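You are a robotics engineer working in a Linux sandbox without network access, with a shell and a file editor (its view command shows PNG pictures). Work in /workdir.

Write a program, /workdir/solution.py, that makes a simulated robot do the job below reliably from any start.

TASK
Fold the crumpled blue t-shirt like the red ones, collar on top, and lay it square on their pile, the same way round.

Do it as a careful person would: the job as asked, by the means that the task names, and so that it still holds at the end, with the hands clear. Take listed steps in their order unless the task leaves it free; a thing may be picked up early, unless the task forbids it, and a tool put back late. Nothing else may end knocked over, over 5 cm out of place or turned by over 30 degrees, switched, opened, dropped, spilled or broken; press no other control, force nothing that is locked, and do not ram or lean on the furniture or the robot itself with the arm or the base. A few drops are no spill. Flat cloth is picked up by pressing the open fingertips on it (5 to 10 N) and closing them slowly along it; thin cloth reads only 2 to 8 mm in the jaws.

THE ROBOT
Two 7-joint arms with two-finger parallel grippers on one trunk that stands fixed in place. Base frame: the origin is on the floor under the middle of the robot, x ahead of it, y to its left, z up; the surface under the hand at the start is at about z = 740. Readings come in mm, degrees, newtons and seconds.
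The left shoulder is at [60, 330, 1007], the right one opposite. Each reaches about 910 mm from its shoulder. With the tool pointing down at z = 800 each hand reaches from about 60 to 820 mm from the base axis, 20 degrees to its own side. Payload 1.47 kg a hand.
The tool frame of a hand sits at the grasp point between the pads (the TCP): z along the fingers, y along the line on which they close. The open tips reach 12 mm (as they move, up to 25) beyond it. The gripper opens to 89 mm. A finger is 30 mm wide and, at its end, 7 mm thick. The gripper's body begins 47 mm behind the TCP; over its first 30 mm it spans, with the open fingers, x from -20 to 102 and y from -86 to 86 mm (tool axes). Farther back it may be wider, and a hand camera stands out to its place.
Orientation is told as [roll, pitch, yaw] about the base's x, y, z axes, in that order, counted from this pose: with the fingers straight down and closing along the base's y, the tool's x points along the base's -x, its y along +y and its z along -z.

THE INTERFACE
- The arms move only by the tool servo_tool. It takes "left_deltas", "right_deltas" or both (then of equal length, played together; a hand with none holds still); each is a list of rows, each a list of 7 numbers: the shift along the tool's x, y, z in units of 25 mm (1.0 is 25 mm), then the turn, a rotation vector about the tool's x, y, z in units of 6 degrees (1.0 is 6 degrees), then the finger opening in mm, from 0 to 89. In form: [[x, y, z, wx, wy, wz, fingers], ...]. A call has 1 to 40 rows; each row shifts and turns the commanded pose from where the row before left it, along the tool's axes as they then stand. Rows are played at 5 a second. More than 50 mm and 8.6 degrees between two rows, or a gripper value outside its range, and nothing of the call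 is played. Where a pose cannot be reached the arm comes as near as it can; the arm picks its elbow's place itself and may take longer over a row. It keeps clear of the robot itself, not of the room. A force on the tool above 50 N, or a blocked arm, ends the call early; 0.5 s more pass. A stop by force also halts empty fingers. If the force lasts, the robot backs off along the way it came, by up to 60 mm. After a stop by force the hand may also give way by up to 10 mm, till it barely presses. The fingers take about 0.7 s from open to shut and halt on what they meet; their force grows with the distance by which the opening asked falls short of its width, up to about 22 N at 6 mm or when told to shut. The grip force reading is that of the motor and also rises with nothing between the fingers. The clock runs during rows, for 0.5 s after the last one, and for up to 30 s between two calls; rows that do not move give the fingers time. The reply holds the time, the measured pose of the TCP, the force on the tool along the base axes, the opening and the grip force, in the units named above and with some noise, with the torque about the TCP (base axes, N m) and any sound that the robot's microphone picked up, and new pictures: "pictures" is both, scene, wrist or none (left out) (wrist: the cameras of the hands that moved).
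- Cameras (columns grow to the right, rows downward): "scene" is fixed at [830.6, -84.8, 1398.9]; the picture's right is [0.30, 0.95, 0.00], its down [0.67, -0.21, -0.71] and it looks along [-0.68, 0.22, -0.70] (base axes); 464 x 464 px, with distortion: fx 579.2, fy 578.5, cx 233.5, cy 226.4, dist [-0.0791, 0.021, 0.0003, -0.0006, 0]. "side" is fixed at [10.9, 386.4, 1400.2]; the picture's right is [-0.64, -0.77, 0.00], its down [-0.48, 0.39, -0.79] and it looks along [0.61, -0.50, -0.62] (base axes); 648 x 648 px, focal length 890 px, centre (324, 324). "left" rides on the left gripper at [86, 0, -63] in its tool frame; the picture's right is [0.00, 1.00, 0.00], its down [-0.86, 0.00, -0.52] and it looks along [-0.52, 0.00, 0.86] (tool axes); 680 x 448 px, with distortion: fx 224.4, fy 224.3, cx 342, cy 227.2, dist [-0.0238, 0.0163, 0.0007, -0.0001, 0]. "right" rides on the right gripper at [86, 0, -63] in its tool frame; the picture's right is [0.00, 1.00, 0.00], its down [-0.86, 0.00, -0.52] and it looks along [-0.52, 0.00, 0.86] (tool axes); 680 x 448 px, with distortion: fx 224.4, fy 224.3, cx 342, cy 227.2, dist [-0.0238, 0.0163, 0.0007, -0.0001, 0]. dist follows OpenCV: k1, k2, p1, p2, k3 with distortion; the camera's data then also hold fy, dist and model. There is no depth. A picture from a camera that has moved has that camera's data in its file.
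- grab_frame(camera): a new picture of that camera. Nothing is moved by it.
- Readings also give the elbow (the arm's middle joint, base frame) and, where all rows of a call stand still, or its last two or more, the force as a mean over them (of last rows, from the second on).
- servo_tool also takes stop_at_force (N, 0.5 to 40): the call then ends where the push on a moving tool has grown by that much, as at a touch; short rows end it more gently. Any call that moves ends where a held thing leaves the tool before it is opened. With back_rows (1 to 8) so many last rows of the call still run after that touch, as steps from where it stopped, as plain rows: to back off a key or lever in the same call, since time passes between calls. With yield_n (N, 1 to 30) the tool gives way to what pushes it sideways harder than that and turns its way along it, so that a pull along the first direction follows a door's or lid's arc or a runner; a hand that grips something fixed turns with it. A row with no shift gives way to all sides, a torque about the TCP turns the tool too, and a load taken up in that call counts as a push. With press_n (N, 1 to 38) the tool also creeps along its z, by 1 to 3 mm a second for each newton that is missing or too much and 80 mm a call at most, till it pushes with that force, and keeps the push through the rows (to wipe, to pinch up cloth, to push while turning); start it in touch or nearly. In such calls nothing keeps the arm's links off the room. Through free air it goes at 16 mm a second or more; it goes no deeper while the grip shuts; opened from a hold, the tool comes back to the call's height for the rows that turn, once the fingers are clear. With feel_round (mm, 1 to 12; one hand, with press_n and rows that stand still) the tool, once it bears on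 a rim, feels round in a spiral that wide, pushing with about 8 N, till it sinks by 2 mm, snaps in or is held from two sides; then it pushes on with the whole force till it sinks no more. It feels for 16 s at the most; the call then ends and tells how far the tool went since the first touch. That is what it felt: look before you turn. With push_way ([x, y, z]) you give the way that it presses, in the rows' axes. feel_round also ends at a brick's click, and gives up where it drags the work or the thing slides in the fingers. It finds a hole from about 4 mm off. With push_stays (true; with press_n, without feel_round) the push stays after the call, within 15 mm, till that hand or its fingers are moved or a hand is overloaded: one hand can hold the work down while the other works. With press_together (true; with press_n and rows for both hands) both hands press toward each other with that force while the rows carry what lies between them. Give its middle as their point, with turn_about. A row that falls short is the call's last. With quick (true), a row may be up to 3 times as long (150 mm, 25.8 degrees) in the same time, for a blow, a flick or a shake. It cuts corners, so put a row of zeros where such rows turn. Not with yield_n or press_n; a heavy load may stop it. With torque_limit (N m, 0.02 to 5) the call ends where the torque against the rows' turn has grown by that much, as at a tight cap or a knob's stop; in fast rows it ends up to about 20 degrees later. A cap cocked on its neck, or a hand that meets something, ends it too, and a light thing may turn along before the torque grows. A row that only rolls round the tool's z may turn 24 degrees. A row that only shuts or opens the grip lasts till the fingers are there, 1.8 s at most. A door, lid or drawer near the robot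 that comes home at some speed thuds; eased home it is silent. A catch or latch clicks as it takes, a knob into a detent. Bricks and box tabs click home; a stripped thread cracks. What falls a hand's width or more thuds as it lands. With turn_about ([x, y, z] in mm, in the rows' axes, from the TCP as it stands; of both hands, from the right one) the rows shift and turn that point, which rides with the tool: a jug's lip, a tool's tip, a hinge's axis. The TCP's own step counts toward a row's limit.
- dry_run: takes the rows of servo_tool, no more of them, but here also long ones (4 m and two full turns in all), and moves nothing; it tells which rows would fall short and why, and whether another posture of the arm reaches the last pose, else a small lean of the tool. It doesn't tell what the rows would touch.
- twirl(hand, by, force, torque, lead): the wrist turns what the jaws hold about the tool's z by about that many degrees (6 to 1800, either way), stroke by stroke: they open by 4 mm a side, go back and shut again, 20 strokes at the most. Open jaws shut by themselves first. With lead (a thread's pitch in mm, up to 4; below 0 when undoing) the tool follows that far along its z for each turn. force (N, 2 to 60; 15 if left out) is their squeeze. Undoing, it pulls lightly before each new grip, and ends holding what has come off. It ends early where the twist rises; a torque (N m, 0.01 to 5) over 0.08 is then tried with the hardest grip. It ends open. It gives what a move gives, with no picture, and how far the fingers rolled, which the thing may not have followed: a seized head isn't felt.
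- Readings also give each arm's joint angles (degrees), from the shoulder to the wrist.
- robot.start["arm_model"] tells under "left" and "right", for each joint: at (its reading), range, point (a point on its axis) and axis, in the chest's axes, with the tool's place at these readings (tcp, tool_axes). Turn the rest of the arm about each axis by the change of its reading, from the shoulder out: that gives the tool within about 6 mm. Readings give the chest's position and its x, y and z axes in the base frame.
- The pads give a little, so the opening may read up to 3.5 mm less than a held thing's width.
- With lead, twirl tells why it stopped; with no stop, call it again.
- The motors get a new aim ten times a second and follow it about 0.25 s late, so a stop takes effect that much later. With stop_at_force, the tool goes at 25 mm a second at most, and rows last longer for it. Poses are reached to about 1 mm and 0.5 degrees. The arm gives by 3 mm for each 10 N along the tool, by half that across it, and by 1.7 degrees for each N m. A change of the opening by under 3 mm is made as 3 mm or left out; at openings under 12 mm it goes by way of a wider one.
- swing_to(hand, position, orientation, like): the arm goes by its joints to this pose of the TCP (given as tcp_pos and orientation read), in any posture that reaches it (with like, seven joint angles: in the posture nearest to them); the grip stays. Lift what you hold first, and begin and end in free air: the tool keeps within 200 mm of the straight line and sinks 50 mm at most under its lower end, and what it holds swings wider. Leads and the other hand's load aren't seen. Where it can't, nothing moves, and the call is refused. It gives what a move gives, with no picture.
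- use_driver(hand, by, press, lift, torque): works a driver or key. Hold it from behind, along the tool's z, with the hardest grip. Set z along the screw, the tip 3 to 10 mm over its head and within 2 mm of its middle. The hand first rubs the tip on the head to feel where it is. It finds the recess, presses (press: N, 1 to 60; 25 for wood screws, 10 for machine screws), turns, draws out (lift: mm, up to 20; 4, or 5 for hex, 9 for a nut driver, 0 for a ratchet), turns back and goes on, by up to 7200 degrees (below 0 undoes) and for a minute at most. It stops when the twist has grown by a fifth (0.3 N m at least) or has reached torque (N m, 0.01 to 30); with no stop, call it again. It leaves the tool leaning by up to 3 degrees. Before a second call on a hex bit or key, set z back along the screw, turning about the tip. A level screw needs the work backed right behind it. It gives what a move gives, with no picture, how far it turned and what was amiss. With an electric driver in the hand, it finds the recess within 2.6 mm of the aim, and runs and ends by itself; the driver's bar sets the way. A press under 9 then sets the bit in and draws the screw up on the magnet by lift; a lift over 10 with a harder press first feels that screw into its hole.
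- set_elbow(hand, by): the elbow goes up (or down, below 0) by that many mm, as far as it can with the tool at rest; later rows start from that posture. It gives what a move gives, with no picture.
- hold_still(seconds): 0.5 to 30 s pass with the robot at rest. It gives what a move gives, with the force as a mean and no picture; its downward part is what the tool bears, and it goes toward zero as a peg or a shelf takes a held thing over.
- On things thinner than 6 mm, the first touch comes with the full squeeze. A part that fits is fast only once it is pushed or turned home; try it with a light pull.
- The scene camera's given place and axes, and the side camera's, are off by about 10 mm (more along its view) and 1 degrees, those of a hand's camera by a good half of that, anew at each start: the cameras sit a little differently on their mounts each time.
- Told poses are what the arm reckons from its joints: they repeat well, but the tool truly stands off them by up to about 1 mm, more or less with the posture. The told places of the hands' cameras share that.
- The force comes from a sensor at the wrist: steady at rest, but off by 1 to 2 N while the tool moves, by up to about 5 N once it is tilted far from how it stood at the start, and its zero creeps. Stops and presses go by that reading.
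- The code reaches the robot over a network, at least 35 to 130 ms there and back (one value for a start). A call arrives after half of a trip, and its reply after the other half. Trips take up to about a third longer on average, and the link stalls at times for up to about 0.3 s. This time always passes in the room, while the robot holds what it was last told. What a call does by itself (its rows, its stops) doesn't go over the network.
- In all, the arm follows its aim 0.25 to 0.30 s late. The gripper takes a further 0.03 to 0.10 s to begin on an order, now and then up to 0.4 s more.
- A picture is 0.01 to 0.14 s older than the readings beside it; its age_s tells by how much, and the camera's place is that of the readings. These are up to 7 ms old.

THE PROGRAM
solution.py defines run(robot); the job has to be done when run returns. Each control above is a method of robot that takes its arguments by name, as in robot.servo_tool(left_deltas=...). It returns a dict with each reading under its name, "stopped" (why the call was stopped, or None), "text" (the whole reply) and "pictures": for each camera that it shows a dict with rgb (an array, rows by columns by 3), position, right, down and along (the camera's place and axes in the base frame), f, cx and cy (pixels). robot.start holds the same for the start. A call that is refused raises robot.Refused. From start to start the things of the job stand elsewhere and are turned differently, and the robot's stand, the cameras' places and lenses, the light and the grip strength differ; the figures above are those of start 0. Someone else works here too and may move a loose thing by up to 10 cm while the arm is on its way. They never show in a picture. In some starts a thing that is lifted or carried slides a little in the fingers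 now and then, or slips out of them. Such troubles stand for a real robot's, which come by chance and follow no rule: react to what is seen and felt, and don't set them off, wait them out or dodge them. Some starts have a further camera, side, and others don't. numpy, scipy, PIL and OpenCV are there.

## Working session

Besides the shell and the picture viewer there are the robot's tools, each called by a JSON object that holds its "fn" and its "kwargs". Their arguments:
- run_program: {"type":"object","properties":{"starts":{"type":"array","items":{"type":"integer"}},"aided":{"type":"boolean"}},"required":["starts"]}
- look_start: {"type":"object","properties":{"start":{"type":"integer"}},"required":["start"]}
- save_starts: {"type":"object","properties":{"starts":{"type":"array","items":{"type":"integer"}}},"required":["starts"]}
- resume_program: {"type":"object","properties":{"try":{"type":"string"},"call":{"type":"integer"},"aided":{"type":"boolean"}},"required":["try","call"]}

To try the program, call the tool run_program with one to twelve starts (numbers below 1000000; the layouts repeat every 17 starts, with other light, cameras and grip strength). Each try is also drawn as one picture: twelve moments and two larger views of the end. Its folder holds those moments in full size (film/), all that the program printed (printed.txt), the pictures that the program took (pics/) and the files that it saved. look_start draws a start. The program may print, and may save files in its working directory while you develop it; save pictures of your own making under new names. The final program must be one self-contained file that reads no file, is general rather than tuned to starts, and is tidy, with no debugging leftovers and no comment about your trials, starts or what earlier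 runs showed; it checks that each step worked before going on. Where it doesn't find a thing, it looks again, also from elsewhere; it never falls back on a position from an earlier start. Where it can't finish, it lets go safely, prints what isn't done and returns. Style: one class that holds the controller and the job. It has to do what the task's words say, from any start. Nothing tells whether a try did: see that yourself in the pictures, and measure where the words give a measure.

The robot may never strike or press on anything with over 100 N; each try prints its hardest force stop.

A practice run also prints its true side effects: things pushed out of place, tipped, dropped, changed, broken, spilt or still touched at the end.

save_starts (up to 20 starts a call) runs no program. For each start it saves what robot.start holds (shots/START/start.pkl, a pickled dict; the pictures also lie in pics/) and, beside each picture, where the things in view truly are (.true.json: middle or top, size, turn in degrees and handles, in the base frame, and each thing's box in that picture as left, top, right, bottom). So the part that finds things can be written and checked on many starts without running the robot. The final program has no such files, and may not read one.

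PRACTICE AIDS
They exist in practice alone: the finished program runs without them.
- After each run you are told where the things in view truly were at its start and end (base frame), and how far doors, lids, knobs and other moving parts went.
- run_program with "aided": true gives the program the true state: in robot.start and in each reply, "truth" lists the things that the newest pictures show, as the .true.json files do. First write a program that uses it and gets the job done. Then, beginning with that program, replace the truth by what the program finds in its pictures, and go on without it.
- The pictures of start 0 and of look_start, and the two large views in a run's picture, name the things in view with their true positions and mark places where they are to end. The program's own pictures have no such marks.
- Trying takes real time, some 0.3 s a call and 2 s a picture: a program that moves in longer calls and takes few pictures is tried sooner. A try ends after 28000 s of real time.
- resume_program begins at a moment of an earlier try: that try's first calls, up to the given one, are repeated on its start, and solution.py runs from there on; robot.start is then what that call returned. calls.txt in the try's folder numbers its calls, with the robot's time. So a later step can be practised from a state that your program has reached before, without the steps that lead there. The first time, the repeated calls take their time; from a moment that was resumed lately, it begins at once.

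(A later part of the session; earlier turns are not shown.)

```bash
cd /workdir && cat src/e_fold.py
```

```text
    # ------------------------------------------------------------------ folding

    def arc(self, hand, start, end, shares, height, lean, dodge=(0, 0)):
        """Poses on the low arc along which a gripped edge is turned over, ending at that height."""
        top = 0.35 * np.linalg.norm(end - start)
        return [self.reaching(hand, start + share * (end - start), top * (4 * share * (1 - share)) ** 0.9 + height * share ** 0.5,
                              self.aim[hand][3], lean + share * np.array(dodge)) for share in shares]

    def stroke_off(self, hand, onward, length):
        """Poses with which the fingers open and stroke the gripped edge flat."""
        return [self.shifted(hand, np.r_[on * onward, up], 30)
                for on, up in ((8, 0), (14, 0), (length - 15, 1), (length, 10), (length, 70))]

    def slip_off(self, hand):
        """Open the leaning fingers and draw them back along themselves. True if done."""
        back = -tool_frame(self.aim[hand])[1][:, 2]
        return self.go({hand: [self.shifted(hand, off * back + [0, 0, up], 26)
                               for off, up in ((2, 4), (6, 6), (35, 6), (60, 25))]}, **STEADY)

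    def fold_axis(self, shirt):
        """Middle of the flat shirt's hem and the way from there to the middle of its collar."""
        fit = self.match_outline(shirt)
        edges = self.profile(shirt, fit.hem, fit.along)
        waist = edges.at(140, np.median(edges.sides(100, 180).mean(0)))
        top = np.interp(np.abs(np.arange(-120, 121)), *np.array(HALF_OUTLINE[:2:-1]).T[::-1])
        offset = min(range(-35, 36), key=lambda u: np.std(edges.ends(u - 120, u + 120)[1] - top))
        along = unit(edges.at(LENGTH, offset) - waist)
        return waist + along * np.median(self.profile(shirt, waist - 140 * along, along).ends(-90, 90)[0] - 140), along

    def side_spots(self, shirt, flat, hem, along, near, sleeve_first):
        """Spots on the parts of the near hand's side that still stick out, each with the end of its fold.

        The near hand takes the sleeve and the other one the hem; where that is too far, the near hand takes them in turn.
        The hem is folded a little narrower than the chest, which will cover it.
        """
        far, side = OTHER[near], -SIDE[near]
        out = side * left_of(along)
        (opposite, breadth), (_, whole) = (
            ndimage.maximum_filter1d((side * self.profile(each, hem, along).sides(0, 400))[::side] * [[-1], [1]], 25)
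            for each in (shirt, flat))

        def spot_at(v, half, **posture):
            edge = hem + v * along + breadth[v] * out
            spot = self.spot(edge, out, depth=np.clip(78 - self.off_pile(edge), 26, 40), **posture)
            spot.end = hem + v * along + (2 * half + BEND + spot.depth - max(breadth[v], whole[v])) * out
            return spot

        def widest(first, last):
            return first + int((ndimage.uniform_filter1d(breadth, 30)[first:last] - 0.15 * np.arange(last - first)).argmax())

        spots, half = {}, self.pile.width / 2
        folded = np.median(opposite[310:380])
        chest, waist = (np.clip(2 * half + 6 - folded, half, half + 12), half + 2) if folded < half + 30 else (half, half - 1)
        if breadth[270:335].max() > half + 34:
            spots[near] = spot_at(widest(270, 335), chest, tilt=16, ease=3)
        if breadth[20:100].max() > half + 14:
            corners = (spot_at(v, waist, swing=-30 * SIDE[far]) for v in range(22, VMAX, 6))
            corner = next((spot for spot in corners if self.grip_posture(far, spot)), None) if spots else None
            if corner is not None:
                spots[far] = corner
            elif not (spots and sleeve_first):
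                spots[near] = spot_at(widest(ALONE, 100), waist, ease=2)
        return spots

    def turn_in(self, spots, near, height):
        """Turn the spots over onto the shirt's back and slip the fingers out, one hand after the other."""
        if not self.pinch(spots):
            return
        first = OTHER[near] if OTHER[near] in spots else near
        ways = {}
        for hand, spot in spots.items():
            facing = way(self.aim[hand][3])
            lean = facing * (self.aim[hand][4:6] @ facing)
            dodge = -spot.out * max(0, ONWARD + lean @ spot.out) if hand == first else (-16, 26 * SIDE[hand])
            ways[hand] = self.arc(hand, spot.edge - spot.depth * spot.out, spot.end, (0.15, 0.5, 0.82, 1),
                                  height + 8 if hand != first else height if hand == near else 14, lean, dodge)
        if not (self.carry(ways, GENTLE) and self.slip_off(first)) or len(spots) == 1:
            return
        aside = self.parked(first) + [0, 50 * SIDE[first], 0, 0, 0, 0, 0]
        self.go({first: [self.shifted(first, [0, 200 * SIDE[first], 110]), aside]}, **FAST)
        laid = self.reaching(near, spots[near].end, height, self.aim[near][3], -ONWARD * spots[near].out - (16, 0))
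        if self.carry({near: [laid]}):
            self.slip_off(near)

    def strip_frame(self, shirt, hem, along):
        """The frame set anew on the middle line and the end of the folded shirt."""
        edges = self.profile(shirt, hem, along)
        first = int(np.median(edges.ends(-55, 55)[0]))
        middles = edges.sides(first + 20, max(edges.ends(-80, 80)[1].max() - 45, first + 60)).mean(0)
        slope, offset = np.polyfit(first + 20 + np.arange(len(middles)), middles, 1)
        return edges.at(first, offset + slope * first), unit(along + slope * left_of(along))

    def fold_sides(self, flat):
        """Fold both sides over the back. Gives the shirt as it then lies and its frame; None if that went wrong."""
        shirt, (hem, along) = flat, self.fold_axis(flat)
        for near, height in zip(('right', 'left')[::self.free_side], (15, 22)):
            for turn in range(4):
                spots = self.side_spots(shirt, flat, hem, along, near, turn % 2 == FIRST)
                if not spots:
                    break
                self.turn_in(spots, near, height)
                self.put_down()
                shirt = self.look(hem + along * LENGTH / 2, 6)
                if self.lies_ready(shirt, self.slack):
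                    flat, (hem, along) = shirt, self.fold_axis(shirt)
        lopsided = abs(np.median(self.profile(shirt, hem, along).sides(300, 380).mean(0)))
        hem, along = self.strip_frame(shirt, hem, along)
        edges = self.profile(shirt, hem, along)
        widths = np.diff(edges.sides(30, 380), axis=0) - self.pile.width
        faults = [widths.max() - 32, -8 - widths.max(), -45 - widths.min(), lopsided - 20,
                  abs(edges.ends(-80, 80)[1].max() - LENGTH) - 30]
        return (shirt, hem, along) if max(faults) < self.slack else None

    def hem_end(self, hem, along):
        """Middle of the strip's hem end, which is near hem, from the hands' newest pictures of their own sides."""
        v, u = np.arange(-50.0, 130, 2), np.arange(0.0, 140, 2)
        shift = np.zeros(2)
        for hand, side in SIDE.items():
            out = -side * left_of(along)
            blue = self.colours(self.now['pictures'][hand], hand, hem + v[:, None] * along + u[:, None, None] * out, 6).blue
            first = int(np.median(blue[:25].argmax(1)))
            if not 0 < first < 55:
                return hem
            shift += (v[first] * along + np.percentile((blue * u[:, None]).max(0)[first + 5:first + 35], 75) * out) / 2
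        return hem + shift

    def fold_in_half(self, shirt, hem, along):
        """Draw the shirt within easy reach and bring its shoulders over to the hem, so that the collar lies on top.

        The shoulders are kept low, so that the sleeves stay in. Gives the middle of the
        fold and the way from there to the collar; None if that went wrong.
        """
        for _ in range(3):
            edges = self.profile(shirt, hem, along)
            length = edges.ends(-80, 80)[1].max()
            corners = np.median(edges.sides(length - 70, length - 45), 1) + [INSET, -INSET]
            spots = {hand: self.spot(edges.at(edges.ends(u - 12, u + 12)[1].max(), u), along, depth=DEPTH,
                                     heading=90 * SIDE[hand], tilt=-4, ease=4) for hand, u in zip(SIDE, corners)}
            if np.diff(corners)[0] > 120 and self.pinch(spots, DEPTH + 17):
                break
            self.let_go()
            shirt = self.look(hem + along * LENGTH / 2, 8)
            hem, along = self.strip_frame(shirt, hem, along)
        else:
            return None
        grips = {hand: np.array([along, left_of(along)]) @ (spot.edge - spot.depth * along - hem) for hand, spot in spots.items()}
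        overlap = 2 * self.pile.length + 62 - length
        draw = max(0, hem[0] - 640)

        def ways(stations):
            return {hand: [self.reaching(hand, hem + (v + share * (length - overlap - 8 - 2 * v)) * along + u * left_of(along),
                                         height, self.aim[hand][3], (0, 8 * SIDE[hand])) for share, height in stations]
                    for hand, (v, u) in grips.items()}

        lifted = ways([(0, 16)])
        hem = hem + draw * along
        over = ways([(0, 16), (0.1, 45), (0.25, ARC), (0.72, ARC)])
        if not self.carry({hand: lifted[hand] + over[hand] for hand in SIDE}, GENTLE, pictures='wrist'):
            return None
        fold = hem + (length - overlap) / 2 * along
        hem = self.hem_end(hem, along)
        along = unit(fold - hem)
        if not self.carry(ways([(0.88, 52), (1, 17)]), GENTLE):
            return None
        self.go({hand: self.stroke_off(hand, -along, 60) for hand in SIDE}, **GENTLE)
        return hem + (length - overlap) / 2 * along, -along

    def package(self, shirt, along):
        """The rectangle round the folded shirt, whose collar points about that way, and by how much it fails to be neat."""
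        middle, size, turn = cv2.minAreaRect(GRID[shirt.mask].astype(np.float32))
        along = way(angle_of(along) + wrap(turn - angle_of(along), 90))
        length, width = size if abs(along @ way(turn)) > 0.7 else size[::-1]
        edges = self.profile(shirt, middle - length / 2 * along, along)
        sides, fold = np.abs(edges.sides(24, length - 45)), edges.ends(24 - width / 2, width / 2 - 24)[0]
        faults = [abs(length - self.pile.length - 14) - 22, abs(width - self.pile.width - 12) - 22,
                  width / 2 - np.median(sides, 1).min() - 16, width / 2 - sides.min() - 24, np.median(fold) - 12, fold.max() - 24,
                  abs((shirt.mark - middle) @ left_of(along)) - 28 if shirt.face_up else np.inf]
        return SimpleNamespace(middle=np.array(middle), along=along, length=length, width=width, fault=max(faults))

    def open_up(self, shirt, along):
        """Hang the folded shirt from its collar, so that it falls open lengthwise, and trail it out again."""
        hand = 'left' if shirt.centre[1] > 0 else 'right'
        if self.pinch({hand: self.spot(self.extreme(shirt, along), along, depth=20, ease=3)}):
            self.trail(hand)

    # ------------------------------------------------------------------ laying it on the pile

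    def push_pile(self, target, lean):
        """Slide the pile sideways over the table with both fingertips of the nearer hand, leaning back from it."""
        hand = 'left' if self.free_side < 0 else 'right'
        ahead = np.array([0, np.sign(target[1] - self.pile.centre[1])])
        behind = -(self.pile.width / 2 + 21) * ahead

        def at(point, height):
            return self.reaching(hand, point + behind, height, angle_of(-ahead), -lean * ahead, 89)

        self.unwind()
        start = self.pile.centre - 25 * ahead
        if self.go({hand: [self.clear_of_table(hand, 200), at(start, 200), at(start, 110)]}, **FAST):
            self.go({hand: [at(start, 10), at(start, -6)]}, step=20, turn=8, stop_at_force=8)
            if self.aim[hand][2] < TABLE + 10 and self.go({hand: [at(target, -6)]}, step=20, turn=8):
                self.pile.mark.centre = self.pile.mark.centre + target - self.pile.centre
                self.pile.centre = target
        self.go({hand: [self.shifted(hand, np.r_[-20 * ahead, up]) for up in (0, 130)]}, **STEADY)

    def carry_to_pile(self, shirt, package):
        """Carry the folded shirt by its sides near the collar, which keeps the loose ends shut. True if it got there."""
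        for _ in range(3):
            along, length = package.along, package.length
            fold, hang = package.middle - length / 2 * along, min(length - 76, LENGTH - 69 - length)
            edges = self.profile(shirt, fold, along)
            spots = {hand: self.spot(edges.at(hang, side * (side * edges.sides(hang - 12, hang + 12)).max()),
                                     side * left_of(along), depth=44, thick=23, heading=0, ease=5)
                     for hand, side in SIDE.items()}
            if self.pinch(spots, width=66):
                break
            self.let_go()
            shirt = self.look(shirt.centre, 14)
            package = self.package(shirt, along)
        else:
            return False
        grips = {hand: (spot.edge - spot.depth * spot.out - fold) @ left_of(along) + 4 * SIDE[hand]
                 for hand, spot in spots.items()}

        def ways(origin, turn, stations, tilt=8):
            return {hand: [self.reaching(hand, origin + v * way(turn) + grips[hand] * left_of(way(turn)), height, turn,
                                         30 * side * left_of(way(turn)) - tilt * way(turn))
                           for v, height in stations] for hand, side in SIDE.items()}

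        def target():
            return self.pile.centre + (3 - length / 2) * way(self.pile.angle), self.pile.angle

        if not (self.carry(ways(fold, angle_of(along), [(hang - 10, 60), (hang - 70, 170), (30, 270)]), GENTLE)
                and self.carry(ways(*target(), [(max(-65, 250 - target()[0][0]), 270)], 14), pictures='wrist')):
            return False
        for hand in SIDE:
            self.follow_pile(self.now['pictures'][hand], hand, 14)
        if not self.carry(ways(*target(), [(-8, hang + 55), (hang / 2, hang / 2 + 52), (hang, 58)]), GENTLE):
            return False
        aside = np.r_[left_of(way(self.pile.angle)), 0]
        return self.go({hand: [self.shifted(hand, side * out * aside + [0, 0, up], 24)
                               for out, up in ((2, 0), (4, 0), (35, 6), (55, 60))] for hand, side in SIDE.items()}, **GENTLE)

    def lies_on_pile(self, before, slack=0):
        """Whether the shirt lies square on the pile, as neat as before, with hardly any red showing round it."""
        picture, hand = self.picture_of(self.pile.centre)
        shirt = self.shirt_in(picture, hand, 58)
        if shirt is None:
            return False
        along = way(self.pile.angle)
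        now = self.package(shirt, along)
        beyond = np.abs((shirt.rim - self.pile.centre) @ np.array([along, left_of(along)]).T).max(0)
        bare = self.colours(picture, hand, GRID, 34).red & ~ndimage.maximum_filter(shirt.mask, 27)
        bare &= (self.off_pile(GRID) < 120) & (GRID[..., 0] > self.table_edge + 30)
        faults = [now.fault - max(before.fault, 0) - 5, now.length - before.length - 14,
                  *(beyond - [self.pile.length / 2 + 29, self.pile.width / 2 + 28])]
        return area(bare) < 800 and max(faults) < slack

    def lay_on_pile(self, fold, along):
        """Lay the folded shirt on the pile if it is neat, or open it again. True if it then lies well there.

        A pile that is too far for both hands is slid nearer and then back to its place.
        """
        shirt = self.look(fold + along * self.pile.length / 2, 14)
        package = self.package(shirt, along)
        if package.fault > self.slack and self.now['clock'] < PATIENCE:
            self.open_up(shirt, package.along)
            return False
        guesses = [(0, 0), (0, 120), (0, -120), (-120, 0)]
        self.find_pile([self.pile.centre + shift for shift in guesses])
        home = self.pile.centre
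        too_far = np.linalg.norm(home - SHOULDER['left' if self.free_side > 0 else 'right'][:2]) > 925
        if too_far:
            self.push_pile(np.array([max(home[0] - 45, self.table_edge + 125), package.middle[1] - 255 * self.free_side]), 0)
            self.find_pile([self.pile.centre + shift for shift in guesses])
        done = self.carry_to_pile(shirt, package)
        self.put_down()
        done = done and self.lies_on_pile(package, self.slack)
        if too_far:
            self.push_pile(home, 18)
            if np.linalg.norm(self.pile.centre - home) > 30:
                raise RuntimeError('the pile could not be slid back to its place')
            done = done and self.lies_on_pile(package, 20)
        return done

    def run(self):
        try:
            point = self.survey()
            while True:
                strip = self.fold_sides(self.spread(point))
                folded = strip and self.fold_in_half(*strip)
                if folded and self.lay_on_pile(*folded):
                    return
                self.put_down()
                point, self.slack = self.place(), self.slack + 2.5
        except (RuntimeError, self.robot.Refused) as reason:
            print('Not done:', reason)
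            self.put_down()


BEND, ONWARD, ALONE, INSET, DEPTH, ARC = 4, 35, 24, 15, 38, 68
VMAX, FIRST = 35, 0


def run(robot):
    ShirtFolder(robot).run()
```

```bash
cd /workdir && cat src/c_see.py src/d_spread.py
```

```text
    # ------------------------------------------------------------------ seeing

    def calibrate(self, hand, picture):
        """Find how the camera sits on its mount from where it sees the open fingertips."""
        zoom, origin = 4, np.array([int(picture['cx']) - 190, int(picture['cy']) + 15])
        crop = picture['rgb'][origin[1]:origin[1] + 130, origin[0]:origin[0] + 380].max(2).astype(np.float32)
        light = cv2.resize(crop, None, fx=zoom, fy=zoom, interpolation=cv2.INTER_CUBIC)
        black = np.percentile(light, 8)
        darker = light < (ndimage.maximum_filter(light, 6 * zoom + 1) + black) / 2
        marks = []
        for side in (-1, 1):
            finger = largest_patch((light < black + 22) & (side * (np.arange(380 * zoom) - 190 * zoom) > 0))
            rows, columns = np.nonzero(finger | darker & ndimage.maximum_filter(finger, 3 * zoom + 1))
            if len(rows) == 0:
                return False
            end = rows < rows.min() + 65 * zoom
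            inmost = (side * columns[end]).min()
            marks += [(columns[rows < rows.min() + 2 * zoom].mean(), rows.min()),
                      (side * inmost, rows[end & (side * columns < inmost + 1.5 * zoom)].mean())]
        marks = (np.array(marks) + 0.5) / zoom - 0.5 + origin
        tcp, axes = tool_frame(self.measured(hand, 89))
        weight = np.array([[1.5, 2.5], [2.5, 0.75]] * 2)
        fit = least_squares(lambda error: np.r_[
            ((project(remounted(picture, error), tcp + FINGER_MARKS @ axes.T) - marks) * weight).ravel(),
            error / [4, 4, 8, 0.6, 0.6, 0.6]], np.zeros(6))
        if fit.cost < 20:
            self.mount[hand] = fit.x
        return fit.cost < 20

    def colours(self, picture, hand, points, height):
        """What colour the picture shows at points that lie that high over the table."""
        rgb = cv2.GaussianBlur(picture['rgb'], (3, 3), 0).astype(np.float32)
        pale = rgb[::4, ::4].reshape(-1, 3)
        pale = pale[(pale.max(1) > 60) & (pale.min(1) > 0.66 * pale.max(1))]
        if len(pale):
            rgb *= 150 / np.median(pale, 0)
        points = np.concatenate([points, np.full(points.shape[:2] + (1,), TABLE + height)], -1)
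        pixels = project(remounted(picture, self.mount[hand]), points).astype(np.float32)
        r, g, b = np.moveaxis(cv2.remap(rgb, pixels, None, cv2.INTER_LINEAR), -1, 0)
        bright = np.maximum(np.maximum(r, g), b)
        return SimpleNamespace(
            blue=(b - r > 0.22 * (b + r + 20)) & (b > 1.05 * g),
            red=(r - g > 0.22 * (r + g + 20)) & (r > 1.9 * b),
            yellow=(g - b > 0.42 * (g + b + 20)) & (r > g) & (g > 0.66 * r),
            bare=(bright > 75) & (np.minimum(np.minimum(r, g), b) > 0.78 * bright),
            seen=bright > 0)

    def shirt_in(self, picture, hand, height=4):
        """The blue shirt in plan view, or None."""
        plan = self.colours(picture, hand, GRID, height)
        mask = largest_patch(ndimage.binary_opening(plan.blue))
        if area(mask) < 8000:
            return None
        yellow = plan.yellow & ndimage.maximum_filter(mask, 21)
        mask |= ndimage.binary_closing(mask | yellow, iterations=3) & ndimage.maximum_filter(yellow, 9)
        mask = largest_patch(ndimage.binary_fill_holes(mask))
        rim = cv2.findContours(mask.astype(np.uint8), cv2.RETR_EXTERNAL, cv2.CHAIN_APPROX_NONE)[0][0]
        return SimpleNamespace(mask=mask, rim=CORNER + CELL * rim[:, 0], centre=GRID[mask].mean(0),
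                               face_up=area(yellow) > 120, mark=GRID[yellow].mean(0) if yellow.any() else None,
                               whole=not (ndimage.binary_dilation(mask, iterations=3) & ~plan.seen).any())

    def picture_of(self, point):
        """A picture from above by the nearer hand, with the other one out of the way."""
        hand = 'left' if point[1] > 0 else 'right'
        for _ in range(3):
            self.unwind()
            if self.go({each: [self.clear_of_table(each), self.view_pose(each, point) if each == hand else self.parked(each)]
                        for each in SIDE}, **FAST):
                break
        return self.robot.grab_frame(camera=hand)['pictures'][hand], hand

    def look(self, point, height=4):
        """Look down on the shirt, which is thought to be near the point."""
        guesses = [point + shift for shift in ((0, 0), (0, 300), (0, -300), (-150, 0), (150, 0))]
        for attempt in range(5):
            point = guesses.pop(0)
            picture, hand = self.picture_of(point)
            if self.follow_pile(picture, hand, 35):
                self.choose_place()
            shirt = self.shirt_in(picture, hand, height)
            if shirt is not None:
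                middle = (shirt.rim.min(0) + shirt.rim.max(0)) / 2
                if attempt > 1 or shirt.whole and np.abs(middle - point).max() < 130:
                    return shirt
                guesses.insert(0, middle)
        raise RuntimeError('the blue shirt is not to be seen')

    def print_in(self, picture, hand):
        """Place, turn and size of the yellow print on the pile, or None."""
        plan = self.colours(picture, hand, GRID, 41)
        mask = largest_patch(plan.yellow & ndimage.binary_fill_holes(plan.red | ~plan.seen)
                             & ndimage.maximum_filter(plan.red, 21))
        mask = ndimage.binary_fill_holes(mask)
        if not 2000 < area(mask) < 5000:
            return None
        (xx, xy), (_, yy) = np.cov(GRID[mask].T)
        return SimpleNamespace(centre=GRID[mask].mean(0), angle=angle_of([xx - yy, 2 * xy]) / 2, area=area(mask))

    def pile_in(self, picture, hand):
        """The pile of red shirts: its middle, the way its collar points and its print, or None."""
        mark = self.print_in(picture, hand)
        if mark is None:
            return None
        plan = self.colours(picture, hand, GRID, 34)
        near = np.linalg.norm(GRID - mark.centre, axis=-1) < 230
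        mask = largest_patch(ndimage.binary_opening(ndimage.binary_fill_holes(plan.red & near), iterations=4))
        if not 30000 < area(mask) < 52000:
            return None
        centre, size, turn = cv2.minAreaRect(GRID[mask].astype(np.float32))
        offset = np.array(centre) - mark.centre
        angle = angle_of(offset) + wrap(turn - angle_of(offset), 90)
        return SimpleNamespace(centre=mark.centre + (offset @ way(angle)) * way(angle), angle=angle, mark=mark,
                               length=max(size), width=min(size))

    def follow_pile(self, picture, hand, least):
        """Take note if the picture shows that the pile's print has moved by more than least. True if so."""
        mark, pile = self.print_in(picture, hand), self.pile
        if mark is None or mark.area < 0.85 * pile.mark.area or np.linalg.norm(mark.centre - pile.mark.centre) < least:
            return False
        pile.angle += wrap(mark.angle - pile.mark.angle, 180)
        pile.centre = mark.centre + np.linalg.norm(pile.centre - pile.mark.centre) * way(pile.angle)
        pile.mark = mark
        return True

    def edge_in(self, picture, hand, y):
        """x of the table's near edge, or None."""
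        xs = np.arange(self.pile.centre[0] + 100, 60, -2.0)
        points = np.stack(np.meshgrid(xs, y + np.arange(-150.0, 151, 10)), -1)
        plan = self.colours(picture, hand, points, 0)
        off = ~(plan.bare | plan.blue) & plan.seen
        beyond = np.nonzero(ndimage.minimum_filter1d(off.mean(0), 9, origin=-4) > 0.7)[0]
        return xs[beyond[0]] if len(beyond) else None

    @staticmethod
    def match_outline(shirt):
        """Lay the flat shirt's outline over what is seen: overlap (0 to 1), hem middle, way to the collar."""
        points = GRID[::3, ::3][shirt.mask[::3, ::3]]
        pattern = np.zeros((480, 480), np.uint8)
        cv2.fillPoly(pattern, [np.round(OUTLINE + [20, 240]).astype(np.int32)], 1)
        smooth = cv2.GaussianBlur(pattern.astype(np.float32), (0, 0), 4)
        middle = np.argwhere(pattern)[:, 1].mean() - 20

        def miss(guess):
            along = way(guess[2])
            local = (points - guess[:2]) @ np.array([left_of(along), along]).T + [240, 20]
            both = ndimage.map_coordinates(smooth, local.T, order=1).sum() * (3 * CELL) ** 2
            return -both / (pattern.sum() + area(shirt.mask) - both)

        guesses = sorted((np.r_[shirt.centre - middle * way(turn), turn] for turn in range(0, 360, 12)), key=miss)
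        best = min((minimize(miss, guess, method='Nelder-Mead', options=dict(
            initial_simplex=guess + np.vstack([np.zeros(3), np.diag([20, 20, 5])]), xatol=0.5, fatol=1e-3))
            for guess in guesses[:6]), key=lambda result: result.fun)
        return SimpleNamespace(overlap=-best.fun, hem=best.x[:2], along=way(best.x[2]))

    @staticmethod
    def profile(shirt, origin, along):
        """The shirt's edges in a frame with v from origin along that way and u to the left of it.

        sides(a, b) gives the two outermost u for each v from a to b, ends(a, b) the two
        outermost v for each u from a to b; they are 0 where there is no cloth.
        """
        v, u = np.meshgrid(np.arange(-150.0, 600), np.arange(-320.0, 321))
        cloth = mask_at(shirt.mask, origin + v[..., None] * along + u[..., None] * left_of(along))

        def extremes(values, axis, first):
            table = np.array([np.where(cloth, values, 1e4).min(axis), np.where(cloth, values, -1e4).max(axis)])
            table[:, ~cloth.any(axis)] = 0
            return lambda a, b: table[:, int(a) - first:int(b) - first + 1]

        return SimpleNamespace(sides=extremes(u, 0, -150), ends=extremes(v, 1, -320),
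                               at=lambda v, u: origin + v * along + u * left_of(along))

    @staticmethod
    def extreme(shirt, out):
        """The point of the shirt that lies farthest out that way."""
        depth = shirt.rim @ out
        front = shirt.rim[depth > depth.max() - 5]
        front = front[np.linalg.norm(front - shirt.rim[depth.argmax()], axis=1) < 45].mean(0)
        return front + (depth.max() - front @ out) * out

    # ------------------------------------------------------------------ spreading out

    def survey(self):
        """Set up the cameras, find the pile and choose the working place. Gives where the shirt is."""
        pictures = self.now['pictures']
        uncalibrated = [hand for hand in SIDE if not self.calibrate(hand, pictures[hand])]
        shirts = [self.shirt_in(pictures[hand], hand, 20) for hand in SIDE]
        shirts = [shirt for shirt in shirts if shirt is not None]
        start = min(shirts, key=lambda shirt: area(shirt.mask)).centre if shirts else np.array([520.0, 0.0])
        self.middle = start[1]
        picture, hand = self.find_pile([start + shift for shift in ((-60, -380), (-60, -700), (-60, 380), (-60, 0))])
        for each in uncalibrated:
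            self.calibrate(each, self.robot.grab_frame(camera=each)['pictures'][each])
        x, y = self.pile.centre
        self.free_side = 1 if start[1] > y else -1
        self.table_edge = self.edge_in(picture, hand, y + 300 * self.free_side) or x - 130
        self.collar_x = max(self.table_edge + 30, 295)
        self.choose_place()
        return start

    def find_pile(self, guesses):
        """Look down on the pile at the guessed places in turn. Gives the picture that shows it."""
        for attempt in range(len(guesses) + 1):
            point = guesses.pop(0)
            picture, hand = self.picture_of(point)
            pile = self.pile_in(picture, hand)
            if pile is not None and (attempt > 1 or np.linalg.norm(pile.centre - point) < 170):
                self.pile = pile
                return picture, hand
            if pile is not None:
                guesses.insert(0, pile.centre)
            elif not guesses:
                break
        raise RuntimeError('the pile of red shirts is not to be seen')

    def beside_pile(self, y, least, most):
        """The y nearest to the given one that lies between least and most from the pile's middle, on the free side."""
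        return self.pile.centre[1] + self.free_side * np.clip(self.free_side * (y - self.pile.centre[1]), least, most)

    def choose_place(self):
        """Work next to the pile, as nearly between the arms as its place allows."""
        self.middle = self.beside_pile(0, 382, 510)

    def place(self, x=LENGTH / 2):
        """The point of the working place that lies that far beyond the collar."""
        return np.array([self.collar_x + x, self.middle])

    def line(self):
        """Middle, bearing and length of the line from the right fingertips to the left ones."""
        left, right = self.aim['left'][:2], self.aim['right'][:2]
        return (left + right) / 2, 90 + wrap(angle_of(left - right) - 90), np.linalg.norm(left - right)

    def twists(self):
        """How each hand is turned from square with that line."""
        return {hand: self.aim[hand][3] + 90 - self.line()[1] for hand in SIDE}

    def abreast(self, stations, span, twists=None):
        """Waypoints for both hands, span apart, at stations of (middle, bearing of their line, height).

        With twists the hands turn along with their line; without them they face away from their shoulders.
        """
        ways = {hand: [] for hand in SIDE}
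        for middle, bearing, height in stations:
            for hand, side in SIDE.items():
                point = middle + side * span / 2 * way(bearing)
                ahead = angle_of(point - SHOULDER[hand][:2])
                heading = np.clip(bearing - 90 + twists[hand], ahead - TWIST, ahead + TWIST) if twists else ahead
                ways[hand].append(self.reaching(hand, point, height, heading))
        return ways

    def carry(self, ways, pace=STEADY, **options):
        """Move what is held. True if every hand got there and still holds it."""
        return self.go(ways, **pace, **options) and all(self.holds(hand) for hand in ways)

    def lift(self, middle, bearing, height, twists=None):
        """Lift the cloth in both hands to that place, a little slack between them."""
        start, turn, span = self.line()
        count = 2 + int(abs(bearing - turn) // 30)
        stations = [(start + (middle - start) * k / count, turn + (bearing - turn) * k / count,
                     120 + (height - 120) * k / count) for k in range(1, count + 1)]
        ways = self.abreast(stations, max(0.88 * span, min(span, 170)), twists)
        return self.carry({hand: [self.shifted(hand, np.r_[0.06 * (start - self.aim[hand][:2]), 90])] + ways[hand]
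                           for hand in SIDE})

    def stretch(self, most):
        """Draw the hands apart till the cloth between them is just taut."""
        _, bearing, span = self.line()
        apart = np.r_[way(bearing), 0]
        for _ in range(3):
            before = (self.force('right') - self.force('left')) @ apart / 2
            if self.go({hand: [self.shifted(hand, side * (most - span) / 2 * apart)] for hand, side in SIDE.items()},
                       step=5, turn=8, stop_at_force=1.8):
                break
            span = self.line()[2]
            if span > most - 10 or (self.force('right') - self.force('left')) @ apart / 2 - before > 0.7:
                break
            if not all(self.holds(hand) for hand in SIDE):
                break
        return all(self.holds(hand) for hand in SIDE)

    def trail(self, hand):
        """Lift what one hand holds and trail it over the working place."""
        other = OTHER[hand]
        self.go({other: [self.shifted(other, [0, 0, 0], 60)] * 2 + [self.clear_of_table(other, 260)]}, **STEADY)
        self.go({other: [self.parked(other)], hand: [self.clear_of_table(hand, 420)]}, **STEADY)
        self.go({hand: [self.reaching(hand, self.place(x), height, angle_of(self.place(x) - SHOULDER[hand][:2]))
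                        for x, height in ((330, 450), (300, 380), (30, 25))]}, **STEADY)

    def put_down(self):
        """Lay down whatever hangs from a hand, and let go."""
        hanging = [hand for hand in SIDE if self.holds(hand) and self.aim[hand][2] > TABLE + 70]
        if hanging:
            self.trail(hanging[0])
        self.let_go()

    def fetch(self, shirt):
        """Bring the shirt onto the working place by any part of it that one hand can get at."""
        points = GRID[::4, ::4][ndimage.binary_erosion(shirt.mask, iterations=12)[::4, ::4]]
        points = points[(np.abs(self.off_pile(points) - 25) > 60) & (points[:, 0] > self.table_edge + 30)]
        for point in points[np.argsort(-np.linalg.norm(points - shirt.centre, axis=1))]:
            hand = 'left' if point[1] > 0 else 'right'
            if np.linalg.norm(point - SHOULDER[hand][:2]) < 800:
                if self.grab(hand, point):
                    self.trail(hand)
                return self.let_go()
        raise RuntimeError('the shirt lies out of reach')

    def draw_in(self, twists=None):
        """Lay out what hangs from both hands, from the far end of the working place toward the robot. True if done."""
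        path = ((455, 445), (455, 378), (385, 325), (110, 62), (62, 12))
        ways = self.abreast([(self.place(x), 90, height) for x, height in path], self.line()[2] - 8, twists)
        return self.carry(ways) and self.go({hand: self.stroke_off(hand, way(180), 40) for hand in SIDE}, **GENTLE)

    def draw_across(self):
        """Trail what hangs from both hands away from the pile. True if done.

        Its trailing corners end one behind the other, so that either hand can take either one.
        """
        middle, _, span = self.line()
        span, side = span - 16, self.free_side
        x, y = max(self.table_edge + 85, 350) + span / 2, self.beside_pile(30 * side, 215, 570)
        stations = [((middle + [x, y - 60 * side]) / 2, 90 + 40 * side, 490)]
        stations += [(np.array([x, y + on * side]), 90 + turn * side, height)
                     for on, turn, height in ((-60, 80, 490), (40, 80, 420), (160, 78, 280), (280, 66, 140))]
        done = self.carry(self.abreast(stations, span))
        if done:
            self.let_go()
        return done

    def lay_by_tips(self, spots, across):
        """Hang the shirt from two of its tips and trail it out. True if done."""
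        if not (self.pinch(spots) and self.lift(self.place(190), np.clip(self.line()[1], 70, 110), 480) and self.stretch(520)):
            return False
        span = self.line()[2]
        if across and 230 < span < 330:
            self.trailing = way(-90 * self.free_side)
            return self.draw_across()
        self.trailing = way(0) if span < 400 else None
        return self.draw_in()

    def lay_by_edge(self, spots):
        """Hang the shirt from two spots of one edge and lay it with that edge toward the robot. True if done."""
        if not self.pinch(spots):
            return False
        twists = self.twists()
        return self.lift(self.place(250), 90, 460, twists) and self.stretch(330) and self.draw_in(twists)

    def lay_by_hem(self, spots):
        """Hang the shirt from its hem's corners and draw it out flat, the hem away from the robot. True if done."""
        hanging, lying = ({hand: -turn * side for hand, side in SIDE.items()} for turn in (10, 45))
        if not (self.pinch(spots, 54) and self.lift(self.place(70), 90, 470, hanging) and self.stretch(330)):
            return False
        span = min(self.line()[2] - 6, 282)
        path = ((-130, 450), (-130, 365), (-70, 340), (290, 70))
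        ways = self.abreast([(self.place(x), 90, height) for x, height in path], span, hanging)
        last = self.abreast([(self.place(LENGTH - 30), 90, 12)], span, lying)
        return self.carry({hand: ways[hand] + last[hand] for hand in SIDE}) and self.go(
            {hand: [self.shifted(hand, [out, out * side, up], 30) for out, up in ((0, 0), (3, 0), (22, 0), (34, 70))]
             for hand, side in SIDE.items()}, **GENTLE)

    @staticmethod
    def hand_out(left, right):
        """The spots for the two hands. Of two hands on one edge the nearer leans back; side by side they turn their cameras apart."""
        spots = {'left': copy(left), 'right': copy(right)}
        for hand, spot in spots.items():
            away, ahead = spot.edge - spots[OTHER[hand]].edge, angle_of(spot.edge - SHOULDER[hand][:2])
            if unit(away) @ spot.out > 0.6:
                continue
            if abs(away[0]) > abs(away[1]):
                spot.tilt = 16 if away[0] < 0 else 0
            elif np.linalg.norm(away) < 290:
                spot.heading = ahead + np.clip(wrap(angle_of(away) - ahead), -70, 70)
        return spots

    def either_way(self, first, second):
        """Both ways to hand out two spots, first that in which each hand takes the one more to its side."""
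        return sorted((self.hand_out(first, second), self.hand_out(second, first)), key=lambda spots: sum(
            np.linalg.norm(spot.edge - SHOULDER[hand][:2]) ** 2 for hand, spot in spots.items()))

    def hem_spots(self, shirt, hem_way):
        """Spots at the corners that point that way, handed out so that the shirt will be laid face down."""
        spots = {}
        for hand, side in SIDE.items():
            out = unit(hem_way + side * (-1 if shirt.face_up else 1) * left_of(hem_way))
            spots[hand] = self.spot(self.extreme(shirt, out), out, depth=28)
        line = spots['left'].edge - spots['right'].edge
        for hand, side in SIDE.items():
            spots[hand].heading = wrap(angle_of(line) - 90) - 45 * side
        return [spots] if 170 < np.linalg.norm(line) < 370 else []

    def shoulder_spots(self, shirt, edges, along):
        """Spots on the shoulders, handed out so that the shirt will be laid face down."""
        places = np.clip(np.median(edges.sides(345, 365), 1) + [25, -25], -125, 125)[::-1 if shirt.face_up else 1]
        return [self.hand_out(*(self.spot(edges.at(edges.ends(u - 10, u + 10)[1].max(), u), along, depth=24, ease=4)
                                for u in places))]

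    def flank_spots(self, edges, along, side, places, thick=3):
        """Choices of spots at two places along one side."""
        breadth = side * edges.sides(0, 400)[int(side > 0)]
        return self.either_way(*(self.spot(edges.at(v, side * breadth[v - 12:v + 13].max()), side * left_of(along),
                                           thick=thick, ease=3) for v in places))

    def tip_spots(self, shirt, far_apart):
        """Choices of spots at two tips of the shirt: its two ends, or neighbours about a hem's width apart."""
        hull = cv2.approxPolyDP(cv2.convexHull(shirt.rim.astype(np.float32)), 4 if far_apart else 22, True)[:, 0]
        if far_apart or len(hull) < 3:
            pairs = [max(((a, b) for a in hull for b in hull), key=lambda pair: np.linalg.norm(pair[0] - pair[1]))]
        else:
            pairs = sorted(zip(hull, np.roll(hull, 1, 0)), key=lambda pair: abs(np.linalg.norm(pair[0] - pair[1]) - 330))
        for pair in pairs[:3]:
            outs = [unit(tip - shirt.centre) for tip in pair]
            near = [SimpleNamespace(rim=shirt.rim[np.linalg.norm(shirt.rim - tip, axis=1) < 40]) for tip in pair]
            if np.linalg.norm(pair[0] - pair[1]) > 170:
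                yield from self.either_way(*(self.spot(self.extreme(part, out), out, ease=2) for part, out in zip(near, outs)))

    def ways_to_lay(self, shirt):
        """The ways to hang and lay the shirt next, each with its rank (lowest first), its name and its choices of spots.

        Hanging frees the edge opposite to the hands. So a shirt that lies open but not
        flat is taken by its shoulders, its hem and its better side in turn, one that is
        folded lengthwise by a long side, and any other by its tips.
        """
        fit = self.match_outline(shirt)
        centre, size, turn = cv2.minAreaRect(shirt.rim.astype(np.float32))
        bundle = area(shirt.mask) < 60000
        yield 1.5, 'ends' if bundle else 'tips', self.tip_spots(shirt, bundle)
        yield 9, 'ends' if bundle else 'tips', self.tip_spots(shirt, not bundle)
        if fit.overlap > 0.7:
            edges = self.profile(shirt, fit.hem, fit.along)
            breadths = np.abs(edges.sides(0, 340))
            better = 2 * (breadths[:, 30:200].min(1) + 0.3 * breadths[:, 200:].mean(1)).argmax() - 1
            sleeves_out = breadths[:, 250:].max(1).min() > 170
            yield 0 if fit.along[0] < -0.7 else 0.15, 'shoulders', self.shoulder_spots(shirt, edges, fit.along)
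            yield 0.1, 'hem', self.hem_spots(shirt, -fit.along)
            if fit.overlap > 0.85:
                yield from ((1.2, 'flank', self.flank_spots(edges, fit.along, side, (25, 320))) for side in (better, -better))
            else:
                yield 0.2 if sleeves_out else -0.5, 'flank', self.flank_spots(edges, fit.along, better, (25, 320))
        elif self.trailing is not None:
            yield 0, 'trailing corners', self.hem_spots(shirt, self.trailing)
        if fit.overlap <= 0.7 and 395 < max(size) < 460 and min(size) < 310 and area(shirt.mask) > max(58000, 0.66 * np.prod(size)):
            along = way(180 + wrap(turn + 90 * (size[1] > size[0]), 180))
            edges = self.profile(shirt, centre - along * max(size) / 2, along)
            for side in (1, -1)[::1 if centre[1] > 0 else -1]:
                yield 0.6, 'fold', self.flank_spots(edges, along, side, (45, 360), thick=6)

    def next_lay(self, shirt, lays):
        """The best way to lay the shirt that the hands can take, and its spots. Ways that were taken lately rank worse."""
        for _, how, choices in sorted(self.ways_to_lay(shirt), key=lambda each: each[0] + lays[-3:].count(each[1])):
            for spots in choices:
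                if unit(spots['left'].edge - spots['right'].edge)[1] > -0.6 and self.can_take(spots):
                    return how, spots
        return None, None

    def lies_ready(self, shirt, slack):
        """Whether the shirt lies flat, face down and square on the working place, to within slack."""
        fit = self.match_outline(shirt)
        if shirt.face_up or fit.overlap < 0.84 or fit.along[0] > -0.98 or abs(fit.hem[1] - self.middle) > 70:
            return False
        edges = self.profile(shirt, *self.fold_axis(shirt))
        shortfalls = [296 - np.diff(edges.sides(40, 200), axis=0).min(), 416 - edges.ends(-80, 80).max(),
                      np.abs(edges.ends(-115, 115)[0]).max() - 15, 175 - np.abs(edges.sides(250, 340)).max(1).min()]
        return max(shortfalls) < slack and self.off_pile(shirt.rim).min() > 35

    def spread(self, point):
        """Get the shirt flat and face down with its collar toward the robot. Gives it as it then lies.

        The last lay is one by the shoulders if it can be, since that leaves no pleats.
        """
        lays, failures = [], 0
        while self.now['clock'] < TIME_LIMIT:
            shirt = self.look(point)
            how, spots = self.next_lay(shirt, lays)
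            slack = self.slack + 3 * max(0, lays.count('shoulders') - 1)
            if (how != 'shoulders' or 'shoulders' in lays[-3:]) and self.lies_ready(shirt, slack):
                return shirt
            point, trailing, self.trailing = self.place(), self.trailing, None
            if how is None or failures > 1 or area(shirt.mask & (self.off_pile(GRID) < 0)) > 3000:
                self.fetch(shirt)
                failures = 0
                continue
            lays.append(how)
            if how in ('ends', 'tips'):
                done = self.lay_by_tips(spots, across=how == 'ends')
            else:
                done = self.lay_by_hem(spots) if how in ('hem', 'trailing corners') else self.lay_by_edge(spots)
            if done:
                failures = 0
                if self.trailing is not None:
                    point = np.array([point[0], self.line()[0][1] + 100 * self.trailing[1]])
                continue
            lifted = any(self.aim[hand][6] == 0 and self.aim[hand][2] > TABLE + 40 for hand in SIDE)
            point, self.trailing = (point, None) if lifted else (shirt.centre, trailing)
            self.put_down()
            failures += 1
        raise RuntimeError('the shirt could not be spread out')
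```

```bash
cd /workdir && cat src/dev.py; cat z.py; cat ov.sh; ls runs | tail -3; ./ov.sh 021
```

```text
# ---- development wrapper
import os, time, pickle, traceback
np.set_printoptions(legacy='1.25', suppress=True, precision=1)
def log(*a):
    with open('log.txt','a') as f: print(*a,file=f)
I=lambda v:','.join('%.0f'%a for a in np.ravel(v))
def startno(): return int(os.getcwd().split('start')[-1].split('_')[0])
LIMIT=1e9
class Enough(Exception): pass
class Spy:
    film=True
    def __init__(s,r,n=0): s.r=r; s.start=r.start; s.Refused=r.Refused; s.n=n; s.t0=time.time(); s.last=s.moved=r.start
    def __getattr__(s,name):
        def f(**kw):
            if s.film and name=='servo_tool' and 'pictures' not in kw and not kw.get('quick') and (len(kw.get('left_deltas') or kw['right_deltas'])>3 and any(kw[k][-1][6]==0 for k in kw if 'deltas' in k)): kw['pictures']='both' if 'stop_at_force' in kw else 'wrist'
            if s.moved['clock']>LIMIT: raise Enough()
            L=getattr(s.r,name)(**kw); s.n+=1; s.last=L
            if s.film and name=='servo_tool':
                for k,p in (L.get('pictures') or {}).items():
                    cv2.imwrite('c%03d_%s.jpg'%(s.n,k[:2]),p['rgb'][:,:,::-1]); pickle.dump({a:b for a,b in p.items() if a!='rgb'},open('c%03d_%s.cam'%(s.n,k[:2]),'wb'))
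            if name=='servo_tool':
                log('%d t=%.1f re=%.0f n%d'%(s.n,L['clock'],time.time()-s.t0,len(kw.get('left_deltas') or kw['right_deltas'])),*['%s %s o%s F%s w%.1f|'%(h[0],I(L[h+'_tcp_pos']),I(L[h+'_orientation']),I(L[h+'_wrist_force']),L[h+'_gripper_width']) for h in SIDE if h+'_deltas' in kw],(L['stopped'] or '')[:40 if 'as was asked' in (L['stopped'] or '') else 400],*['!!'+l[:170] for l in L['text'].split(chr(10)) if 'short' in l or 'could not' in l or 'sound' in l or 'heard' in l])
            if name!='grab_frame': s.moved=L
            if name in('grab_frame','swing_to'): log('  J',name,s.n,I(s.moved['left_joint angles']),'|',I(s.moved['right_joint angles']))
            return L
        return f
def show(x):
    if isinstance(x,SimpleNamespace): return '('+' '.join(k+'='+show(v) for k,v in vars(x).items() if k not in('mask','rim','thick','swing','tilt','depth','heading','ease','late','mark'))+')'
    if isinstance(x,dict): return ' '.join(str(k)[:1]+':'+show(v) for k,v in x.items()) if 'rgb' not in x else 'pic'
    if isinstance(x,(tuple,list)): return '['+' '.join(show(v) for v in x)+']'
    if isinstance(x,np.ndarray): return ','.join('%.3g'%a for a in x.ravel()[:8])
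    if isinstance(x,(float,np.floating)): return '%.3g'%x
    return str(x)
def trace(name,args=False):
    g=getattr(ShirtFolder,name); static=isinstance(ShirtFolder.__dict__[name],staticmethod)
    def f(*a,**k):
        if args: log('>>',name,show(a[1:]) if name in('pinch','push_pile','trail') else show(a[2:]),show(k))
        r=g(*a,**k)
        if not args: log('  =',name,show(r))
        return r
    setattr(ShirtFolder,name,staticmethod(f) if static else f)
def snap(F,picture,hand,height,centre,tag=''):
    rgb=picture['rgb']; s=np.arange(300,-300,-1.0); P=np.stack(np.meshgrid(centre[0]+s,centre[1]+s,indexing='ij'),-1)
    px=project(remounted(picture,F.mount[hand]),np.concatenate([P,np.full((600,600,1),TABLE+height)],-1)).astype(np.float32)
    o=cv2.remap(rgb,px,None,cv2.INTER_CUBIC)[:,:,::-1].copy()
    for d in range(-3,4):
        x=round(centre[0]/100)*100+d*100; v=int(centre[0]+300-x); cv2.line(o,(0,v),(8,v),(0,0,255)); cv2.putText(o,'%d'%x,(9,v+4),0,0.45,(0,0,255))
        y=round(centre[1]/100)*100+d*100; u=int(centre[1]+300-y); cv2.line(o,(u,600),(u,592),(0,0,255)); cv2.putText(o,'%d'%y,(u-12,590),0,0.45,(0,0,255))
    cv2.putText(o,'%s c%d %s'%(os.path.basename(os.getcwd()),F.robot.n,tag),(50,20),0,0.6,(0,255,255),2)
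    cv2.imwrite('look_%03d.png'%F.robot.n,o)
_shirt_in=ShirtFolder.shirt_in
def shirt_in(F,picture,hand,height=4):
    r=_shirt_in(F,picture,hand,height)
    if r is not None and F.robot.n:
        snap(F,picture,hand,height,(r.rim.min(0)+r.rim.max(0))/2); log('  = shirt',F.robot.n,show(r),'area',area(r.mask))
        pickle.dump((dict(picture),hand,F.mount[hand],height),open('look_%03d.pkl'%F.robot.n,'wb'))
        for t in F.robot.last.get('truth') or []:
            if 'blue' in t['name']: log('   TRUTH',np.array(t['own_corners']+[t['neck']]).astype(int).tolist(),t['lies_open'],t['top_z'],np.array(t['corners']).astype(int).tolist())
    return r
ShirtFolder.shirt_in=shirt_in
for n_ in('match_outline','pile_in','print_in','edge_in','find_edge','lies_ready','fold_axis','strip_frame','package','next_lay','lies_on_pile','fold_in_half','hem_end'): trace(n_)
for n_ in('trail','fetch','pinch','lay_on_pile','lay_by_tips','lay_by_edge','open_up','lay_by_hem','push_pile','fold_sides'): trace(n_,True)
def resumed(robot,n):
    """a folder at a later moment: survey results and camera mounts come from the earlier try"""
    F=ShirtFolder(Spy(robot,n)); F.__dict__.update(pickle.load(open('/workdir/v/survey_%d.pkl'%startno(),'rb')))
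    for h in SIDE:
        w=robot.start[h+'_gripper_width']; F.aim[h][6]=0 if w<15 else min(89,w)
    return F
_survey=ShirtFolder.survey
def survey(F):
    r=_survey(F); d={k:v for k,v in vars(F).items() if k not in('robot','now','aim')}; log('survey',show({k[:1]:v for k,v in d.items()}))
    try: pickle.dump(d,open('survey.pkl','wb'))
    except Exception as e: log(e)
    return r
ShirtFolder.survey=survey
def truth_now(F,h,tag):
    L=F.robot.grab_frame(camera=h); cv2.imwrite('side_%s.png'%tag,L['pictures'][h]['rgb'][::-1,::-1,::-1])
    for t in L.get('truth') or []:
        if 'blue' in t['name']: log('   SIDE',tag,t['lies_open'],t['top_z'],t['corners'])
def side_view(F,tag):
    P=F.pile.centre+[0,215]
    F.go({'left':[F.reaching('left',P,200,90,(0,30),89),F.reaching('left',P,45,90,(0,30),89)]},**FAST) if False else None
    F.go({'right':[F.clear_of_table('right',220),F.reaching('right',F.pile.centre+[-40,-120],300,0,(0,0),89)],'left':[F.clear_of_table('left',220),F.reaching('left',P,150,90,(0,25),89),F.reaching('left',P,50,90,(0,25),89)]},**FAST)
    truth_now(F,'left',tag)
def after(F): pass
def run(robot):
    try:
        F=ShirtFolder(Spy(robot)); F.run(); after(F)
    except Enough: log('ENOUGH')
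    except Exception: log(traceback.format_exc())
import sys,cv2,numpy as np
# z.py COLS HALFW HALFH RUN start:call ...   zoomed middle of looks
cols,hw,hh=map(int,sys.argv[1:4]); run=sys.argv[4]; ims=[]
for a in sys.argv[5:]:
    s,c=a.split(':'); im=cv2.imread(f'runs/{run}_start{s}/look_{int(c):03d}.png')[300-hh:300+hh,300-hw:300+hw]
    k=min(2.0,1560/cols/(2*hw)); im=cv2.resize(im,None,fx=k,fy=k,interpolation=cv2.INTER_CUBIC)
    im=np.clip(im.astype(float)*190/np.percentile(im[...,0][im[...,0]>im[...,2].astype(int)+25],80),0,255).astype(np.uint8)
    cv2.putText(im,a,(4,16),0,0.55,(0,0,255),2); ims.append(im)
while len(ims)%cols: ims.append(ims[0]*0)
cv2.imwrite('v/m.png',np.vstack([np.hstack(ims[i:i+cols]) for i in range(0,len(ims),cols)]))
#!/bin/bash
cd /workdir; for d in runs/$1_start*; do s=${d##*start}; echo -n "$s L$((s%17)) v$(((s/17)%2)): "; grep -E '^>> (lay_|fold_sides|fetch|trail|push|open)|= package|lies_on_pile|Trace|END|ENOUGH|= shirt|lies_ready|fold_in_half|next_lay|!!|passed its limit|blocked' $d/log.txt | sed -E 's/  = shirt ([0-9]+).*/\1/; s/  = next_lay \[([a-zA-Z ]+) .*/\1/; s/>> lay_by.*/L/; s/  = lies_ready False//; s/  = lies_ready True/READY/; s/>> (fold_sides|fetch|trail|push_pile|open_up|lay_on_pile).*/\U\1/; s/  = package .*length=([0-9.]+) width=([0-9.]+) fault=([-0-9.inf]+).*/[\1x\2 f\3]/; s/  = fold_in_half \[.*/HALF/; s/^([0-9]+) t=.*passed its limit.*/!F\1/; s/^([0-9]+) t=.*blocked.*/!B\1/; s/^([0-9]+) t=.*!!.*/!S\1/; s/  = //' | tr '\n' ' ' | sed 's/  */ /g'; echo; done
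021_start740
021_start742
021_start745
715 L1 v0: 4 ends L 15 trailing corners L 27 shoulders L 38 hem READY FOLD_SIDES 52 67 69 fold L 80 shoulders L 94 hem L 107 shoulders READY FOLD_SIDES ENOUGH 
717 L3 v0: 4 ends L 16 trailing corners L 28 shoulders L 39 hem READY FOLD_SIDES 49 60 73 HALF LAY_ON_PILE 85 [199x198 f6.74] OPEN_UP TRAIL 96 ends L 106 tips L ENOUGH 
722 L8 v0: 4 ends L 15 trailing corners L 27 shoulders L 39 hem READY FOLD_SIDES 52 63 73 HALF LAY_ON_PILE 84 [218x186 f-8.04] 100 [218x186 f-8] lies_on_pile True END 228.4 
723 L9 v0: 6 ends L 18 trailing corners L 32 shoulders L 46 hem READY FOLD_SIDES 58 67 76 HALF LAY_ON_PILE 87 [211x184 f-2.89] 104 [211x198 f-2.58] lies_on_pile True END 245.7 
725 L11 v0: 4 ends L 14 trailing corners L 27 shoulders L 39 hem READY FOLD_SIDES 47 55 66 76 86 HALF LAY_ON_PILE 99 [218x212 f2] OPEN_UP TRAIL 112 ends L ENOUGH 
729 L15 v0: 4 ends L 15 trailing corners L 26 shoulders L 40 hem READY FOLD_SIDES 54 !S65 !S66 71 HALF LAY_ON_PILE 86 [212x208 f-2] 107 [255x210 f40.8] lies_on_pile False 109 113 None FETCH TRAIL 122 ends L ENOUGH 
731 L0 v1: 4 ends L 14 trailing corners L 25 shoulders L 37 hem READY FOLD_SIDES 50 67 71 fold L 86 flank L 98 hem L ENOUGH 
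734 L3 v1: 4 ends L 13 trailing corners L 24 shoulders L 36 hem READY FOLD_SIDES 45 52 63 HALF LAY_ON_PILE 75 [216x192 f-8] PUSH_PILE 100 [218x192 f-7.08] lies_on_pile True PUSH_PILE 106 [219x192 f-8.04] lies_on_pile True END 255.7 
736 L5 v1: 4 ends L 13 trailing corners L 27 shoulders L 41 hem READY FOLD_SIDES 54 70 HALF LAY_ON_PILE 81 [223x186 f-8.12] 103 [216x188 f-10] lies_on_pile True END 242.2 
740 L9 v1: 4 ends L 14 trailing corners L 25 shoulders L 38 hem L 51 shoulders READY FOLD_SIDES 62 73 84 HALF LAY_ON_PILE 94 [238x192 f-2] 113 [226x190 f-9] lies_on_pile True END 269.4 
742 L11 v1: 4 ends L 13 trailing corners L 25 shoulders L 39 hem READY FOLD_SIDES 46 62 71 85 HALF LAY_ON_PILE 96 [215x195 f-7.04] 110 [216x192 f-8] lies_on_pile True END 276.1 
745 L14 v1: 4 ends L 14 trailing corners L 25 shoulders L 37 hem READY FOLD_SIDES 51 67 HALF LAY_ON_PILE 83 [224x181 f-11] 100 [226x184 f-9.83] lies_on_pile True END 251.1 
```

```bash
cd /workdir && python3 z.py 4 250 250 021 715:38 715:52 715:67 715:69 731:37 731:50 731:67 731:71 729:40 729:54 729:71 729:86 && cp v/m.png v/m1.png && python3 z.py 5 250 250 021 717:39 717:49 717:60 717:73 717:85 725:39 725:47 725:55 725:66 725:76 725:86 725:99 729:107 && cp v/m.png v/m2.png
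```

```text
(no output)
```

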